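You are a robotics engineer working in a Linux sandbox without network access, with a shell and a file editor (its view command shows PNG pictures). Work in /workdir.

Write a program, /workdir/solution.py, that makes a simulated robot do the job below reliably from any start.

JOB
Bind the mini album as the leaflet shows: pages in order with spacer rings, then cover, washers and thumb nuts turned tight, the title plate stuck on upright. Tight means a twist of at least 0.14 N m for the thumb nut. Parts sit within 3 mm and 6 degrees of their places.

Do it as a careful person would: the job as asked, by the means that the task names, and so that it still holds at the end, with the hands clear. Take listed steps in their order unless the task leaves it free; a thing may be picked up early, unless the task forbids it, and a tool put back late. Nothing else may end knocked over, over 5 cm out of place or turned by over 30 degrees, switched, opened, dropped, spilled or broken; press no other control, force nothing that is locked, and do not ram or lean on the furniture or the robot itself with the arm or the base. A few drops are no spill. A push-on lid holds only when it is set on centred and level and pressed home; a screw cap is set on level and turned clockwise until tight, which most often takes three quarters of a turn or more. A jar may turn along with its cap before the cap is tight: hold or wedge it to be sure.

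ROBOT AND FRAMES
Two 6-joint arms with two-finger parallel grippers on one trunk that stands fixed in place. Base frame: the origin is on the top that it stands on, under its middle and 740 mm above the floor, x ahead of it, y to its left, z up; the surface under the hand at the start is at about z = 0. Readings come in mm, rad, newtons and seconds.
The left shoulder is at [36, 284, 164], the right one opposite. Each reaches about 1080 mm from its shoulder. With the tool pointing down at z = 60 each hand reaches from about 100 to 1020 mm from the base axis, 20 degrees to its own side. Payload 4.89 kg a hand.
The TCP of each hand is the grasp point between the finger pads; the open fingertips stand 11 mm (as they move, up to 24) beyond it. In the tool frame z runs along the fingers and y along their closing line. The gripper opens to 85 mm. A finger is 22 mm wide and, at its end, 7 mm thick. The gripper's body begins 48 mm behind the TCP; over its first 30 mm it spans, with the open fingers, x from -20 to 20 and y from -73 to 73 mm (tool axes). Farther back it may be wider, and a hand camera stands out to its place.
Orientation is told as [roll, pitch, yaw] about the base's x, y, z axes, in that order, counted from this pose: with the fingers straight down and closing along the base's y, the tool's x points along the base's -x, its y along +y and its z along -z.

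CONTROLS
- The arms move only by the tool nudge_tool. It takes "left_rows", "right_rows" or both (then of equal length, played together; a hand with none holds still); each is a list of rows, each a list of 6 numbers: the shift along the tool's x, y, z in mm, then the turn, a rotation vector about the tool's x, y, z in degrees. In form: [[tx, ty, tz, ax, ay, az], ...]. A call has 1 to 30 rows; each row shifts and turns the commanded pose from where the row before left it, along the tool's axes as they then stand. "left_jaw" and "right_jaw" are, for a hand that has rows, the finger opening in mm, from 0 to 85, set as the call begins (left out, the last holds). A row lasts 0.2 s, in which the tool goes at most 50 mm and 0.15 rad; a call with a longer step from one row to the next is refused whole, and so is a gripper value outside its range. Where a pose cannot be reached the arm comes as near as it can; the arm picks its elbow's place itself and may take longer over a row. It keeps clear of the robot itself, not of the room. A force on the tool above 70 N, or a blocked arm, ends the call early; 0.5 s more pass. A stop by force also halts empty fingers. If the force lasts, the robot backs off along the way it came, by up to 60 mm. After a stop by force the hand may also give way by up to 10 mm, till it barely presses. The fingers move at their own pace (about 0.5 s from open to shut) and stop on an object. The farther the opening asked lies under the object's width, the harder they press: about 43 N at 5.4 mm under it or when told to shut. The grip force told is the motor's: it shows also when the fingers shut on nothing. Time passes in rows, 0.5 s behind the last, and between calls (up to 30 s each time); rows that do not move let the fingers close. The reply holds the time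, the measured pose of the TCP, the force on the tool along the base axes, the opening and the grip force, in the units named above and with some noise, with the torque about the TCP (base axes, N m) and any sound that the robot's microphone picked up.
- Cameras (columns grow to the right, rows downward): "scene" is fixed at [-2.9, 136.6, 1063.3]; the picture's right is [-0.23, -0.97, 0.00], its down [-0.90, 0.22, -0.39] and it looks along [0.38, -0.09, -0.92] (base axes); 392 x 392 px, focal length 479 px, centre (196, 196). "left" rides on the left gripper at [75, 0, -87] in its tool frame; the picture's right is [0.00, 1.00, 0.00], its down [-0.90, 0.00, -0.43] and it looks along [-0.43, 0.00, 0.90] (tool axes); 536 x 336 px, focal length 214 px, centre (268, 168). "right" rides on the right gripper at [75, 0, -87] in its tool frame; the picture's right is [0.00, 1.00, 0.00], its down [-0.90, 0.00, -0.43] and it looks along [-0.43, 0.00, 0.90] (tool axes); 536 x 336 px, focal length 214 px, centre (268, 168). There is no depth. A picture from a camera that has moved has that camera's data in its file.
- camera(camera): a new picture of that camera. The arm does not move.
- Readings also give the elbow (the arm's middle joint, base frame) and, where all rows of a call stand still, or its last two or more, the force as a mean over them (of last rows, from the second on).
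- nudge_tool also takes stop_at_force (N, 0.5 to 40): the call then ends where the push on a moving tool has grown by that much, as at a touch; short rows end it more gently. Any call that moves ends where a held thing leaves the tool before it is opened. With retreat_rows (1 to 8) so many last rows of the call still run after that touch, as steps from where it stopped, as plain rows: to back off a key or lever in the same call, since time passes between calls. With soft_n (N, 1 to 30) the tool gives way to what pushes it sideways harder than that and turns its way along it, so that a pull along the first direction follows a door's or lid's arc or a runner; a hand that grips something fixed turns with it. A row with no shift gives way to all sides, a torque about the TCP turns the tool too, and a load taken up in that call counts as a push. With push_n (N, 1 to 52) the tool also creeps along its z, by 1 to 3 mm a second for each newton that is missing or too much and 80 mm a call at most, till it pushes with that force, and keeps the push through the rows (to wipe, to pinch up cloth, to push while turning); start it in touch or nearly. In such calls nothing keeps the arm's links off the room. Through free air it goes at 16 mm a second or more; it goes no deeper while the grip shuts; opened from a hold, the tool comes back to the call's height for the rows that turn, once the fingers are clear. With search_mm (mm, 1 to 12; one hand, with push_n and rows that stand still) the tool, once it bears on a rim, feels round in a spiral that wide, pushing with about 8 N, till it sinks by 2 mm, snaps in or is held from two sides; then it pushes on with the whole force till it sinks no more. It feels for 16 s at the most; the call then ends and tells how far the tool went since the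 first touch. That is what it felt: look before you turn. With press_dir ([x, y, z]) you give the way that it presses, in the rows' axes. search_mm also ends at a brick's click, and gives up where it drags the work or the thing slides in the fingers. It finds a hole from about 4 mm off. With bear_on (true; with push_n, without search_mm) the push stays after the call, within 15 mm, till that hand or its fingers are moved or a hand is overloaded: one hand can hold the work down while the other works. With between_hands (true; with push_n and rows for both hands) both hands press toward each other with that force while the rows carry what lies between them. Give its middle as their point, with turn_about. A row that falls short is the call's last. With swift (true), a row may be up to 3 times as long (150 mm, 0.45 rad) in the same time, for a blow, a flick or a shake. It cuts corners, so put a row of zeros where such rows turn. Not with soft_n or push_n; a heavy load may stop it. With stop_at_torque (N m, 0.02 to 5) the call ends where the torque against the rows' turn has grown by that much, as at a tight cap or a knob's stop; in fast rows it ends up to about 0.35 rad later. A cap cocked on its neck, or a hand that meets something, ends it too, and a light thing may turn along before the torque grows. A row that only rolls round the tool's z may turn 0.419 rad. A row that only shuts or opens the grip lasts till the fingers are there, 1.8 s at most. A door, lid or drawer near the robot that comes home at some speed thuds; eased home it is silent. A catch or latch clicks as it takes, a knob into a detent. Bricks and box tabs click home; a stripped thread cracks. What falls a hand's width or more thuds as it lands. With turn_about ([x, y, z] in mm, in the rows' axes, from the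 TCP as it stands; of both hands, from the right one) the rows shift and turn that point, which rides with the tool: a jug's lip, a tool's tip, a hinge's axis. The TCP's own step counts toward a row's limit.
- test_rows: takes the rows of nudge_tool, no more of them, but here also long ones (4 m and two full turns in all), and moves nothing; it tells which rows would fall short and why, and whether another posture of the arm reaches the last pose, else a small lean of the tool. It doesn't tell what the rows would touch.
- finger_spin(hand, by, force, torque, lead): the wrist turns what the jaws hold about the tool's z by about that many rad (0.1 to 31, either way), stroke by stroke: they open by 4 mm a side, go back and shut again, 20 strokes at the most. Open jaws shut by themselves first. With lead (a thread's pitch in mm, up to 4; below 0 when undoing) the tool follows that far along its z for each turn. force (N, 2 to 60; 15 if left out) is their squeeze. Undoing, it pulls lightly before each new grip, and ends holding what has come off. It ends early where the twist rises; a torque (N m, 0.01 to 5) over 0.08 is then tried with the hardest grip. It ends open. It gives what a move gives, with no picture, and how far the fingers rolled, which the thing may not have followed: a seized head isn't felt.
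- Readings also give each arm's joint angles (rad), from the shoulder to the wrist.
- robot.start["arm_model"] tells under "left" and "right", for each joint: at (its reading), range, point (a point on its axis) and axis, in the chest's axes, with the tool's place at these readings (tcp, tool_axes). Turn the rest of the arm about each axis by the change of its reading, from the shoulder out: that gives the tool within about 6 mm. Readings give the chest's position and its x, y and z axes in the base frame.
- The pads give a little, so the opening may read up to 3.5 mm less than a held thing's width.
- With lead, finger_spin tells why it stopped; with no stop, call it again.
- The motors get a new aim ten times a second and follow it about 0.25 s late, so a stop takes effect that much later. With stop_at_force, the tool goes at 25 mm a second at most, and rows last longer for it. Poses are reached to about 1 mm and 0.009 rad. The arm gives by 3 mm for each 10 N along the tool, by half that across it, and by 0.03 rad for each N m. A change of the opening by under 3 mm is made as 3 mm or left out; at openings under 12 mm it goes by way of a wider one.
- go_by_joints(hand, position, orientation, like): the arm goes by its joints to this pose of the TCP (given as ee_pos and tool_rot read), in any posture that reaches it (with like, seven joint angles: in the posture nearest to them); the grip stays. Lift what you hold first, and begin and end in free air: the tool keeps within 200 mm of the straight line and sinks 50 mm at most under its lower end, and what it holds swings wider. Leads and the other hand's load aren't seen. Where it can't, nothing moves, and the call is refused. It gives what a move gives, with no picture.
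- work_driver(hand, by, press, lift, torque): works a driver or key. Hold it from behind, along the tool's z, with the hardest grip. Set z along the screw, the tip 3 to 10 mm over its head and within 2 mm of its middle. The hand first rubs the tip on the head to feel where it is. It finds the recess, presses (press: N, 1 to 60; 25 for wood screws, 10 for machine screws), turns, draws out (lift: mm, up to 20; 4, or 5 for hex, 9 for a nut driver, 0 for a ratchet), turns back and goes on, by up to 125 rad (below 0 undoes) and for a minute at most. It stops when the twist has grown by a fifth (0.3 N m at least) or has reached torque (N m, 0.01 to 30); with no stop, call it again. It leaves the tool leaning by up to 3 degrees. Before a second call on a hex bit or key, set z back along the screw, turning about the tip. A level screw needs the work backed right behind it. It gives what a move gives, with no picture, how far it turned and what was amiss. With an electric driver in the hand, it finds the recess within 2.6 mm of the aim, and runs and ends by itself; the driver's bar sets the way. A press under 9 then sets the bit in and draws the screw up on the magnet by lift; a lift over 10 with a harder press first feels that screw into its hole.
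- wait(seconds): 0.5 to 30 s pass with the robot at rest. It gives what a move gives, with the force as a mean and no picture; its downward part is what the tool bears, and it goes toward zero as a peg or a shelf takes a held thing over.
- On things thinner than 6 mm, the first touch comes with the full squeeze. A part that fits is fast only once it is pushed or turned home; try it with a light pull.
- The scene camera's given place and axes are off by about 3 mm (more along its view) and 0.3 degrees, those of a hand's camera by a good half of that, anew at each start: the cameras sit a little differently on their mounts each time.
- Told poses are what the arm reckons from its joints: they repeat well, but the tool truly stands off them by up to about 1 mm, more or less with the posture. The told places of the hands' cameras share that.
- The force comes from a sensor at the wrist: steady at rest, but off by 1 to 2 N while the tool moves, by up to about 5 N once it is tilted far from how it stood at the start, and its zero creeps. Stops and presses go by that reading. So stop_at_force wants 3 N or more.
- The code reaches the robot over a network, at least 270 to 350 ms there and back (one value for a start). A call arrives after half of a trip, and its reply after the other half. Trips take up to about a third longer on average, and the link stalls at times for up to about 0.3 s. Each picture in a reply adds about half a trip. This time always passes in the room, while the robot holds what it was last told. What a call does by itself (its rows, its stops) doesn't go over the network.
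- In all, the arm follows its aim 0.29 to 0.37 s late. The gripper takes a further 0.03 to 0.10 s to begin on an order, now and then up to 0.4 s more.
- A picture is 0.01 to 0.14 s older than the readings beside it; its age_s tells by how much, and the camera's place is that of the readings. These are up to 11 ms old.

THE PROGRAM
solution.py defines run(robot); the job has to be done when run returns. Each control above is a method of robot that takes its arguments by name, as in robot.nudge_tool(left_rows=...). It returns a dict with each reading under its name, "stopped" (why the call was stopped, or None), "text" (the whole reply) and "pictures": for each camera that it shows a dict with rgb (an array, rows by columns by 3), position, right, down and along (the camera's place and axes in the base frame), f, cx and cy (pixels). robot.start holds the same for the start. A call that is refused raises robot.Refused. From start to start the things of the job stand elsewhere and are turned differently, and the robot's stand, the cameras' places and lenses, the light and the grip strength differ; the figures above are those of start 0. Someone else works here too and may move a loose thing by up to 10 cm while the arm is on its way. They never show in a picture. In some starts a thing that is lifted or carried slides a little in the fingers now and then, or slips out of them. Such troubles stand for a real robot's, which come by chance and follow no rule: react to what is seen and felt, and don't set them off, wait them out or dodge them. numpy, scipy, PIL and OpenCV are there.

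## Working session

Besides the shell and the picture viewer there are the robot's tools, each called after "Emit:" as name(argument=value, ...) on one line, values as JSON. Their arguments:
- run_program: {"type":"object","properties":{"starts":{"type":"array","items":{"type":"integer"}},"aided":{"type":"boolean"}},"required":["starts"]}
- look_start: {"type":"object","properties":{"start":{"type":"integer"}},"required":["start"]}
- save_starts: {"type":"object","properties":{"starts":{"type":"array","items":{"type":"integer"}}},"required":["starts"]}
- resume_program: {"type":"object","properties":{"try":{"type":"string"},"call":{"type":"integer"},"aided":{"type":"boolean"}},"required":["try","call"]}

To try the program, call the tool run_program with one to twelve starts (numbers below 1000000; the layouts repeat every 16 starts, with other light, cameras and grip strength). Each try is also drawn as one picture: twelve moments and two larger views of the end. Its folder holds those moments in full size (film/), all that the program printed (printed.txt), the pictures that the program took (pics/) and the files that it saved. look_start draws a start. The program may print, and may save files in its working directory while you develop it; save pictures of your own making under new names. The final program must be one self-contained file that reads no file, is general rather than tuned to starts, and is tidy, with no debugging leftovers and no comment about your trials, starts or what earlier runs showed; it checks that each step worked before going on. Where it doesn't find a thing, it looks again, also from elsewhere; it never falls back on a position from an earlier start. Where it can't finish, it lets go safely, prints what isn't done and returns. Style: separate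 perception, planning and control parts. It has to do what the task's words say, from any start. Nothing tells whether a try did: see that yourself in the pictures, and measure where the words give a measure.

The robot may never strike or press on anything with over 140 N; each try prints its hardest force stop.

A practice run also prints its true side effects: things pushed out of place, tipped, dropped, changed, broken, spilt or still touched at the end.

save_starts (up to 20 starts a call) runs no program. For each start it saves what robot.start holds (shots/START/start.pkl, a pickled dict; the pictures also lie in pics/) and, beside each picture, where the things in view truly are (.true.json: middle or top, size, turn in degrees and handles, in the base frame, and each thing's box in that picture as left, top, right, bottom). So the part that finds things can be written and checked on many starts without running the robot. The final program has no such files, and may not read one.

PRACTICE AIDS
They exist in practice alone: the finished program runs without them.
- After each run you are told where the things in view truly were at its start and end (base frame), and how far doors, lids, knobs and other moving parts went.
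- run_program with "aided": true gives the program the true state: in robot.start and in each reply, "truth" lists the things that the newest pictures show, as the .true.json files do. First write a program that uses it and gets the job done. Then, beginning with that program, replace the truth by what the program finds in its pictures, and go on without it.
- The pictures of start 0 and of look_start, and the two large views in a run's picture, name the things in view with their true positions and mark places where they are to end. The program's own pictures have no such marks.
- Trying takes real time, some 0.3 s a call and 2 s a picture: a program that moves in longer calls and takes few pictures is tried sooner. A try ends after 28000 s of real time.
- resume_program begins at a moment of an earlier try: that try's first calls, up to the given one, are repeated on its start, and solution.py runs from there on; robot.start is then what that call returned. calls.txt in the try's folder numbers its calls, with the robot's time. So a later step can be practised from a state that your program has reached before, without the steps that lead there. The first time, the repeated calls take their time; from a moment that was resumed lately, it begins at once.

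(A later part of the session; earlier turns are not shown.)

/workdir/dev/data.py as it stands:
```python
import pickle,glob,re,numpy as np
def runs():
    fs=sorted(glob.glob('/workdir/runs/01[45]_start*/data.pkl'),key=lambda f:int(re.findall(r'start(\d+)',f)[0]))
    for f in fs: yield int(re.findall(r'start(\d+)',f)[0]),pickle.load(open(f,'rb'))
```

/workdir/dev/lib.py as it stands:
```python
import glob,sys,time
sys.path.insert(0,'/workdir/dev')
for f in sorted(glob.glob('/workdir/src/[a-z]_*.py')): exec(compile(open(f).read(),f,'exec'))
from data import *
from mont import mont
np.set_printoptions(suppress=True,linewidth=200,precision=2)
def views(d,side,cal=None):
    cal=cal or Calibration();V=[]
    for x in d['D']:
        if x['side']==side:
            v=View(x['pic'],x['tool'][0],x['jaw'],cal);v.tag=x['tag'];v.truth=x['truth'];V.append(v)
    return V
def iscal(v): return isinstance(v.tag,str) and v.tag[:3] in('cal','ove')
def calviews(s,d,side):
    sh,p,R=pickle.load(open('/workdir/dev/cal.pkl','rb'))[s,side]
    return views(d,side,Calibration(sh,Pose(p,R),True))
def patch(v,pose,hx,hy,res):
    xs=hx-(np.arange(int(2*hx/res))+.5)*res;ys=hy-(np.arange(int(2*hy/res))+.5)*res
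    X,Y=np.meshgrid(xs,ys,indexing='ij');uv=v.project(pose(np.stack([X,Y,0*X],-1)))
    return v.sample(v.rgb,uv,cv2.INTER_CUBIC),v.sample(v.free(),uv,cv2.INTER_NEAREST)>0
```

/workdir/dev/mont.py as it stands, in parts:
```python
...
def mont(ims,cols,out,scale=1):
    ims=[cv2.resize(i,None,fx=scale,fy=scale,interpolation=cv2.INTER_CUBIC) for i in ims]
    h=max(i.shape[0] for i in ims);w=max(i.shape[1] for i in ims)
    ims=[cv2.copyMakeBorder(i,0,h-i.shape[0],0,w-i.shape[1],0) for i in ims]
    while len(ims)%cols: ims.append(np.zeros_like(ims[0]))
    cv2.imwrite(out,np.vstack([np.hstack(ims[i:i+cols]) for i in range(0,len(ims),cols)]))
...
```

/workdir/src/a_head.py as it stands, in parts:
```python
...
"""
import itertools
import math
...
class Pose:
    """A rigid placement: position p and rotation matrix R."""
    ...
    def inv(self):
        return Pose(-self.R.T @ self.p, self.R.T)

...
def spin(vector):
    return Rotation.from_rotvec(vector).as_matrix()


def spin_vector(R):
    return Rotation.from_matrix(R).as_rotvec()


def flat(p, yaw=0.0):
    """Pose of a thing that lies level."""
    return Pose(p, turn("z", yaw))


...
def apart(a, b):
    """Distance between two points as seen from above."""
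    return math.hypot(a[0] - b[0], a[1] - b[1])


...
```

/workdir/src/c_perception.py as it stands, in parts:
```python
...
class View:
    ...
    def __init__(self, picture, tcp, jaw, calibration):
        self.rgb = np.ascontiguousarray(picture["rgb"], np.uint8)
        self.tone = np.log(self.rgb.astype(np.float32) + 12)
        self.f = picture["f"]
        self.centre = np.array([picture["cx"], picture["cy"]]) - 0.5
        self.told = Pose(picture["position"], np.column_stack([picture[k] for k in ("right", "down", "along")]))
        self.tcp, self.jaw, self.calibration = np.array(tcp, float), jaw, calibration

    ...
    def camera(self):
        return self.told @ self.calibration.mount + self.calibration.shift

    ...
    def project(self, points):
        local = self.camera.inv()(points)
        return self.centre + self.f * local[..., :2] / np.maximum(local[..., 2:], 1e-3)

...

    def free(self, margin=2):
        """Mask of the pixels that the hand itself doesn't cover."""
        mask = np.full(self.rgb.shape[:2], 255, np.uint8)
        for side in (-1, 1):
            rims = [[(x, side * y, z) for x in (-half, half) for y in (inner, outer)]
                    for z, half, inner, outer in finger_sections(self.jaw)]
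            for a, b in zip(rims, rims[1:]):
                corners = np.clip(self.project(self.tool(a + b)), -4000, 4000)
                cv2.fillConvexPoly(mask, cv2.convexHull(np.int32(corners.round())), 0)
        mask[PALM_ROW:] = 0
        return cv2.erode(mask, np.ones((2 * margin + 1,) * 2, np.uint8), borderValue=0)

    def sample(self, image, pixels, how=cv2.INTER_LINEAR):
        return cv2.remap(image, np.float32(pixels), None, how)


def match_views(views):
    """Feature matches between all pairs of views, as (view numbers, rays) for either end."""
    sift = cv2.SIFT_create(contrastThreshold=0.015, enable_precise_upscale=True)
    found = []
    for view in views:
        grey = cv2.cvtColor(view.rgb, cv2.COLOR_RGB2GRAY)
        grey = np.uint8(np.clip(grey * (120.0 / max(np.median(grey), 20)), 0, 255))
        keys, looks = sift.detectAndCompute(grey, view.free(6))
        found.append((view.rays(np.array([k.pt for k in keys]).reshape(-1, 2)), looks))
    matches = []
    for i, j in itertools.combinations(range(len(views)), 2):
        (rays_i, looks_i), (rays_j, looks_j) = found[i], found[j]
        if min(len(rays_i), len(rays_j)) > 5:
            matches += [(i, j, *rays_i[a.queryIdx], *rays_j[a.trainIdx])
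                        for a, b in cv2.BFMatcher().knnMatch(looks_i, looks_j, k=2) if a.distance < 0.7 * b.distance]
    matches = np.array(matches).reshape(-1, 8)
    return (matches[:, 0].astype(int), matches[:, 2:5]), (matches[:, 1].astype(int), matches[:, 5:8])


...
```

```bash
cd /workdir; cat > src/b_kit.py <<'E'


# ======================================================================================
# The kit: shapes of the parts, and the order that the leaflet shows
# ======================================================================================

BRIGHT, DARK, EITHER = 1, -1, 0     # how the inside of an edge compares with its outside


def edge_rows(points, normals, z, contrast, wall):
    """Edge samples as rows: point, outward normal, contrast, height of the wall below."""
    return np.array([[*p, z, *n, 0, contrast, wall] for p, n in zip(points, normals)], float)


def circle(radius, z, contrast, middle=(0, 0), count=24):
    angles = (np.arange(count) + 0.5) * 2 * np.pi / count
    normals = np.column_stack([np.cos(angles), np.sin(angles)])
    return edge_rows(np.add(middle, radius * normals), normals, z, contrast, 0)


def rectangle(x0, x1, half_y, z, contrast, wall=0, corner=4, pitch=2.5, near_side=True):
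    xs = np.linspace(x0 + corner, x1 - corner, int((x1 - x0) / pitch))
    ys = np.linspace(corner - half_y, half_y - corner, int(half_y / pitch))
    samples = [((x, s * half_y), (0, s)) for x in xs for s in (-1, 1)] + [((x1, y), (1, 0)) for y in ys]
    if near_side:
        samples += [((x0, y), (-1, 0)) for y in ys]
    return edge_rows(*zip(*samples), z, contrast, wall)


@dataclass(eq=False)
class Kind:
    """A kind of part: how it looks, how it is taken and where its holes are."""
    name: str
    size: tuple                 # extent along x, along y, height
    edges: dict                 # groups of edge samples
    colour: str = ""
    is_round: bool = False
    grip_x: float = 0.0         # where the fingers take it, and how wide it is there
    grip_width: float = 0.0
    grip_tips: float = 0.0      # height of the fingertips over its underside
    squeeze: float = 8.0        # how far under its width the jaw is set
    seat_x: float = 0.0         # its origin's distance ahead of the posts when it is bound
    rise: float = 0.0           # how much it adds to the stack


POST_Y = 41.8
HOLE_X = 19.0
HOLE_RADIUS = 2.7


def page(colour):
    edges = {"photo": rectangle(-17.0, 4.4, 40.5, 11, BRIGHT, corner=2, pitch=2),
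             "outline": rectangle(-22, 27.3, 60, 3, EITHER, wall=3, near_side=False),
             "holes": np.vstack([circle(HOLE_RADIUS, 3, DARK, (HOLE_X, y), 12) for y in (-POST_Y, POST_Y)])}
    return Kind(colour + " page", (56, 120, 11), edges, colour,
                grip_x=-6.3, grip_width=24, grip_tips=4.5, seat_x=-HOLE_X, rise=3)


def disc(name, width, height, rim, grip_tips, colour=""):
    edges = {"rim": circle(rim, height, EITHER, count=32), "hole": circle(HOLE_RADIUS, height, DARK, count=12)}
    return Kind(name, (width, width, height), edges, colour, is_round=True,
                grip_width=width, grip_tips=grip_tips, rise=height)


PAGES = [page(colour) for colour in ("orange", "green", "yellow", "purple")]
RING = disc("spacer ring", 16, 8, 8.0, 2.0)
NUT = disc("thumb nut", 20, 12, 10.1, 3.0)
WASHER = disc("washer", 24, 3, 11.5, -0.5, "orange")
FRAME_X = -8.5
COVER = Kind("cover", (57, 124, 4),
             {"frame": np.vstack([rectangle(FRAME_X - 10.3 - d, FRAME_X + 10.3 + d, 26.2 + d, 4, contrast, pitch=2)
                                  for d, contrast in ((0.8, BRIGHT), (-0.8, DARK))]),
              "outline": rectangle(-28.5, 28.5, 62, 4, DARK, wall=4)},
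             "dark", grip_width=57, grip_tips=-3, squeeze=3, seat_x=-HOLE_X, rise=4)
PLATE = Kind("title plate", (22, 54, 6), {"label": rectangle(-9.5, 9.5, 25.2, 6, BRIGHT, pitch=1.5)},
             "cream", grip_width=22, grip_tips=1.5, squeeze=0.9, seat_x=FRAME_X - HOLE_X, rise=6)
BACK = Kind("back cover", (57, 124, 4), {"outline": rectangle(-28.5, 28.5, 62, 4, DARK, pitch=1.5)},
            "dark", seat_x=-HOLE_X, rise=4)
BOARD = Kind("board", (330, 660, 8), {"outline": rectangle(-165, 165, 330, 8, DARK, corner=15, pitch=8)})
E
cat >> src/c_perception.py <<'E'


# ======================================================================================
# Perception: fitting a part's edges to pictures
# ======================================================================================

@dataclass(eq=False)
class Sighting:
    """A part's measured pose, and the share of each edge group that the pictures bear out."""
    kind: Kind
    pose: Pose
    shares: dict = field(default_factory=dict)
    seen: float = 0.0           # how much of the part lay in view, summed over the pictures

    @property
    def score(self):
        return float(np.mean(list(self.shares.values()))) if self.shares else 0.0


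def measure_edges(view, edges, pose, span):
    """Search across each edge sample for the picture's edge.

    Returns for the samples in view: their numbers, the offsets (px), the edge strengths and
    how each offset changes with a small shift and turn of the part in its own axes.
    """
    points, normals, contrast = edges[:, :3].copy(), edges[:, 3:6], edges[:, 6]
    faces_camera = ((pose.inv()(view.camera.p) - points) * normals).sum(1) > 0
    points[:, 2] -= edges[:, 7] * faces_camera
    pixels = view.project(pose(points))
    slopes = np.stack([view.project(pose(points + step)) - pixels for step in 0.1 * np.eye(3)], axis=1) / 0.1
    along = np.einsum("ni,nij->nj", np.cross([0, 0, 1.0], normals), slopes)
    along /= np.linalg.norm(along, axis=1, keepdims=True) + 1e-9
    across = along[:, ::-1] * [1, -1]
    across *= np.sign(np.einsum("ni,nij,nj->n", normals, slopes, across))[:, None]

    steps = np.arange(-math.ceil(2 * span) - 2, math.ceil(2 * span) + 3) / 2
    line = pixels[:, None] + steps[:, None] * across[:, None]
    inside = view.sample(view.free, line[:, abs(steps) <= 1.5], cv2.INTER_NEAREST).all(1)
    profile = sum(view.sample(view.tone, line + s * along[:, None], cv2.INTER_CUBIC) for s in (-0.7, 0, 0.7)) / 3
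    fall = profile[:, :-2] - profile[:, 2:]
    strength = np.linalg.norm(fall, axis=2) / (np.linalg.norm(profile.mean(1), axis=1)[:, None] + 30)
    strength *= contrast[:, None] * fall.sum(2) >= 0
    strength *= view.sample(view.free, line[:, 1:-1], cv2.INTER_NEAREST) > 0

    before, here, after = strength[:, :-2], strength[:, 1:-1], strength[:, 2:]
    merit = here * (here >= before) * (here > after) / (1 + (steps[2:-2] / span) ** 2 * 1.5)
    pick = np.arange(len(points)), merit.argmax(1)
    bend = np.maximum(2 * here[pick] - before[pick] - after[pick], 1e-6)
    offsets = steps[2:-2][pick[1]] + np.clip((after[pick] - before[pick]) / bend, -1, 1) / 4
    pull = np.einsum("nij,nj->ni", slopes, across)
    jacobian = np.hstack([pull, np.cross(points, pull)])
    return np.flatnonzero(inside), offsets[inside], (here[pick] * (merit[pick] > 0))[inside], jacobian[inside]


def fit(kind, guess, views, slack, spans=(4, 3, 2, 1.5, 1.5), groups=None):
    """Refine a part's pose; slack says how far it may be off along and about its own axes."""
    groups = groups or list(kind.edges)
    edges = np.vstack([kind.edges[g] for g in groups])
    labels = np.concatenate([[n] * len(kind.edges[g]) for n, g in enumerate(groups)])
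    stiffness = 1 / np.maximum(np.r_[slack[:3], np.radians(slack[3:])], 1e-5) ** 2
    pose = guess
    for span in spans:
        numbers, offsets, strengths, jacobian = map(
            np.concatenate, zip(*[measure_edges(view, edges, pose, span) for view in views]))
        if len(numbers) < 8:
            return Sighting(kind, guess)
        moved = guess.inv() @ pose
        moved = np.r_[moved.p, spin_vector(moved.R)]
        trust = np.clip(strengths / (3 * FAINT_EDGE), 0, 1) ** 2
        step = np.zeros(6)
        for scale in (span, span / 2, span / 3, span / 4):
            weights = trust / (1 + ((offsets - jacobian @ step) / scale) ** 2) ** 2
            step = np.linalg.solve((jacobian.T * weights) @ jacobian + np.diag(stiffness),
                                   (jacobian.T * weights) @ offsets - stiffness * moved)
        pose = pose @ Pose(step[:3], spin(step[3:]))
    agrees = (abs(offsets - jacobian @ step) < 0.8) & (strengths > FAINT_EDGE)
    shares = {g: float(agrees[labels[numbers] == n].mean())
              for n, g in enumerate(groups) if (labels[numbers] == n).sum() >= 6}
    return Sighting(kind, pose, shares, len(numbers) / len(edges))
E
python3 - <<'E'
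s=open('src/c_perception.py').read()
s=s.replace("self.tone = np.log(self.rgb.astype(np.float32) + 12)","self.tone = self.rgb.astype(np.float32)")
s=s.replace('''    def free(self, margin=2):''','''    @functools.cached_property
    def free(self):''')
s=s.replace("return cv2.erode(mask, np.ones((2 * margin + 1,) * 2, np.uint8), borderValue=0)","return cv2.erode(mask, np.ones((3, 3), np.uint8), borderValue=0)")
s=s.replace("view.free(6)","cv2.erode(view.free, np.ones((11, 11), np.uint8))")
s=s.replace('''@dataclass(eq=False)
class Sighting''','''FAINT_EDGE = 0.035      # relative change per pixel below which an edge counts as grain


@dataclass(eq=False)
class Sighting''')
open('src/c_perception.py','w').write(s)
s=open('src/a_head.py').read().replace("import itertools","import functools\nimport itertools");open('src/a_head.py','w').write(s)
s=open('dev/lib.py').read().replace("v.free()","v.free")
s+='''
def kind_of(t,B):
    n=t['name']
    if 'page' in n:
        r=np.array(t['centre'][:2])-B[:2]
        return PAGES[int(np.argmin([apart(r,q) for q in((15,-255),(-90,255),(115,255),(-90,-255))]))]
    return {'spacer ring':RING,'thumb nut':NUT,'flower washer':WASHER,'album front cover':COVER,'title plate':PLATE}.get(n)
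def true_pose(t): return flat((*t['centre'][:2],t['foot_top_z'][0]))
def pairs(V):
    return [(a,b) for a,b in zip(V,V[1:]) if a.tag[0]=='c1' and b.tag[0]=='c2']
'''
open('dev/lib.py','w').write(s)
E
cat > /tmp/v.py <<'E'
exec(open('dev/lib.py').read())
E={};A={};S={}
t0=time.time();n=0
for s,d in runs():
  for side in ('left','right'):
    V=calviews(s,d,side);items=[]
    for a,b in pairs(V):
        t=a.tag[1]
        if t['tilt']: continue
        items.append((kind_of(t,d['B']),true_pose(t),[a,b]))
    items.append((BACK,flat(d['B']+[15,0,0]),[v for v in V if v.tag=='album' or v.tag in('cal5','cal6','cal10','cal11','cal7')]))
    items.append((BOARD,flat(d['B']+[0,0,-8]),[v for v in V if iscal(v)]))
    for k,P,vs in items:
        r=fit(k,P,vs,(5,5,5,0,0,0 if k.is_round else 5));n+=1
        e=np.r_[r.pose.p-P.p,r.pose.yaw];E.setdefault(k.name,[]).append(e);S.setdefault(k.name,[]).append(list(r.shares.values())+[0]*(len(k.edges)-len(r.shares)))
        if r.score<0.6: print(s,side,k.name,P.p,e,r.shares)
        elif k is not BOARD:
            z=3 if 'page' in k.name else k.size[2];h=(33,66) if k.size[1]>100 else (14,30) if k is PLATE else (14,14)
            for zz in ([3,11] if 'page' in k.name else [z]):
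              for v in vs:
                im,m=patch(v,r.pose@Pose((0,0,zz)),*h,0.1);acc=A.setdefault((k.name,zz),[0,0]);acc[0]=acc[0]+im*m[...,None]*1.0;acc[1]=acc[1]+m*1.0
print((time.time()-t0)/n)
for k in E: print(f'{k:12s}',len(E[k]),'med',np.median(E[k],0),'sd',np.std(E[k],0),'shares p5',np.percentile(S[k],5,axis=0),np.median(S[k],0))
pickle.dump({k:a[0]/np.maximum(a[1],1)[...,None] for k,a in A.items()},open('dev/avg.pkl','wb'))
E
python3 /tmp/v.py
```

```text
13 left spacer ring [139.  52.   0.] [-0.29 -1.09 -0.78 -0.  ] {'rim': 0.59375, 'hole': 0.5416666666666666}
0.1786750563374766
orange page  14 med [ 1.06 -0.02  0.03 -0.1 ] sd [0.45 0.37 0.39 0.04] shares p5 [0.4  0.92 0.91] [0.54 0.99 1.  ]
spacer ring  102 med [ 0.06 -0.08 -0.11 -0.  ] sd [0.47 0.33 0.54 0.  ] shares p5 [0.89 0.79] [1. 1.]
yellow page  14 med [ 1.02  0.03  0.21 -0.06] sd [0.41 0.31 0.29 0.05] shares p5 [0.36 0.98 0.84] [0.39 1.   1.  ]
purple page  14 med [ 1.11 -0.05  0.24 -0.1 ] sd [0.41 0.42 0.44 0.07] shares p5 [0.43 0.82 0.87] [0.57 0.91 1.  ]
cover        14 med [-0.43 -0.01 -0.77 -0.01] sd [0.49 0.42 0.45 0.04] shares p5 [0.91 0.94] [0.97 0.99]
title plate  14 med [-0.15 -0.51  0.95 -0.06] sd [0.38 0.34 0.52 0.15] shares p5 [0.71] [0.96]
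washer       28 med [-0.03 -0.12  0.29 -0.  ] sd [0.48 0.3  0.65 0.  ] shares p5 [0.41 0.95] [0.48 1.  ]
back cover   28 med [ 0.59 -0.04  0.54  0.05] sd [0.42 0.24 0.42 0.08] shares p5 [0.79] [0.83]
board        28 med [-0.17 -0.23 -1.24 -0.  ] sd [0.5  0.43 0.4  0.06] shares p5 [0.93] [0.96]
green page   13 med [ 1.14  0.24 -0.38 -0.1 ] sd [0.37 0.27 0.79 0.08] shares p5 [0.45 0.8  0.87] [0.63 0.96 1.  ]
thumb nut    17 med [-0.1  -0.17  0.06 -0.  ] sd [0.39 0.37 0.48 0.  ] shares p5 [0.97 0.69] [1. 1.]
```

```bash
cd /workdir; cat > /tmp/v2.py <<'E'
exec(open('dev/lib.py').read())
from scipy.signal import find_peaks
A=pickle.load(open('dev/avg.pkl','rb'))
def edges(im,axis,lo,hi,thr=0.25):
    h=np.array(im.shape[:2])*0.05
    c=lambda v,ax:int((h[ax]-v)/0.1)
    p=im[:,c(hi,1):c(lo,1)].mean(1) if axis==0 else im[c(hi,0):c(lo,0)].mean(0)
    g=np.linalg.norm(ndimage.gaussian_filter1d(p,2,axis=0,order=1),axis=1);k,_=find_peaks(g,height=thr*g.max(),prominence=0.1*g.max())
    return (h[axis]-(k+.5)*0.1).round(2)
for k,im in A.items():
    if 'page' in k[0]:
        if k[1]==3: print(k,'x',edges(im,0,50,56),'y',edges(im,1,11,14),'holeL',edges(im,0,41,42.6),edges(im,1,17.5,19),'holeR',edges(im,0,-42.6,-41))
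        else: print(k,'x',edges(im,0,35,38),edges(im,0,-38,-35),'y',edges(im,1,1.5,3),edges(im,1,-16,-15)[[0,-1]])
    else:
        print(k,'x',edges(im,0,-1,1) if 'cover' not in k[0] else edges(im,0,-20,20),'y',edges(im,1,-1,1) if 'cover' not in k[0] else edges(im,1,-12,-4))
ims=[np.uint8(np.clip(im*1.3,0,255))[...,::-1] for k,im in A.items() if k in(('orange page',3),('yellow page',11),('cover',4),('back cover',4),('green page',11))]
sm=[np.uint8(np.clip(im*1.3,0,255))[...,::-1] for k,im in A.items() if im.shape[0]<300]
ims.append(np.hstack(sm)[:,:1320])
mont(ims,2,'view/a.png',0.65)
E
python3 /tmp/v2.py
```

```text
('orange page', 3) x [ 26.95  23.95  10.35   9.15   5.95  -8.05 -10.05 -24.05 -26.05 -29.05] y [-60.05] holeL [ 26.95  21.55  16.25  10.35   5.05  -3.15  -6.15 -17.85 -29.15] [ 60.05  44.45  39.25 -39.25 -44.65 -60.05] holeR [ 27.15  21.75  16.35  10.45   9.45   5.15 -17.35 -22.05]
('orange page', 11) x [ 25.95  20.15  15.75   4.85  -3.75  -5.75 -17.05] [ 25.75   4.85  -3.65  -5.55 -16.75] y [ 41.65 -41.75 -58.85 -60.75] [ 41.55 -60.85]
('spacer ring', 8) x [ 8.05  2.55 -2.65 -8.05] y [ 8.05  2.55 -2.65 -8.05]
('yellow page', 3) x [ 27.15  25.45  10.65   9.35 -22.05] y [ 59.95 -60.15] holeL [ 27.15  21.65  16.35  10.55   9.45   5.35 -17.75 -22.05] [ 59.95  44.35  39.25 -39.35 -44.65 -60.15] holeR [ 27.25  21.85  16.45  10.55   9.65 -21.95]
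('yellow page', 11) x [ 26.05  24.65  20.15  16.05  10.05   8.95   5.05 -16.95 -20.95] [ 25.85  10.15   9.05   5.15 -16.85 -20.85] y [ 30.75  29.05  25.45  23.75   3.85   2.05  -1.55  -3.15 -23.15 -24.75 -28.45 -30.05 -42.95 -44.75 -58.85 -60.95] [ 41.45 -60.85]
('purple page', 3) x [ 26.85  23.85  21.85  15.85  13.75  10.45   8.95   5.85  -0.15  -2.05  -8.15 -10.15 -16.05 -18.05 -22.15] y [ 59.85 -59.95] holeL [ 21.45  16.15   5.05 -17.85] [ 44.55  39.25 -39.15 -44.55 -60.05] holeR [ 27.05  21.75  16.25   5.05 -17.45 -29.15]
('purple page', 11) x [ 20.15  15.45   4.75 -16.95] [  4.85 -16.85] y [ 41.55  28.05  25.45   1.15  -1.35 -25.75 -28.35 -41.65] [ 41.55 -41.65]
('cover', 4) x [ 10.95   2.35   1.05 -18.15 -19.35 -28.45] y [ 61.95  26.75  25.45 -25.45 -26.75 -62.15]
('title plate', 6) x [11.15  9.65  1.75 -3.15 -9.55] y [ 25.45  20.75  19.25  17.85  16.55  14.35  13.25  12.25   9.75   8.45   5.35   3.05   1.85   0.85  -0.25  -1.25  -2.35  -4.15  -6.85  -8.25  -9.65 -10.95 -13.25 -14.45 -15.45 -16.35 -18.05 -19.45
 -20.45 -21.75 -25.45]
('washer', 3) x [ 11.45   2.65   1.15  -2.75 -11.55] y [ 12.55   2.65  -2.75 -12.55]
('back cover', 4) x [ 28.55 -28.35] y [ 62.25 -62.25]
('green page', 3) x [ 27.05  25.45  10.35   9.15 -20.85 -22.25] y [ 63.45  59.55  55.85  50.35  47.85  42.45  39.85  34.35  31.75  26.35  23.75  18.45  15.95  10.55   7.95   2.45  -0.15  -5.45  -8.15 -13.55 -16.15 -21.45 -24.25 -29.45 -32.05 -37.55 -40.15 -45.55
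 -48.15 -53.65 -56.25 -60.15] holeL [ 27.35  21.55  16.25  10.45   4.85 -17.95 -22.25] [ 63.45  60.05  55.55  52.95  47.15  44.65  39.35  37.35  31.65  28.75  23.55  20.85  15.75  13.05   7.75   4.95  -0.35  -3.05  -8.25 -10.85 -16.35 -19.05 -24.35 -27.05 -32.45 -35.25 -39.45 -44.75
 -48.35 -51.15 -56.35 -60.15] holeR [27.15 21.75 16.35 10.45  9.45]
('green page', 11) x [ 25.75  20.25  15.75   9.85   4.65 -17.05] [  4.85  -2.65 -16.95] y [ 60.95  55.85  41.65  30.05  23.95   2.95  -3.15 -23.85 -30.25 -41.75 -60.75] [ 55.75 -44.65]
('thumb nut', 12) x [ 10.25   2.65  -2.55 -10.25] y [ 10.25   2.55  -2.65 -10.25]
```

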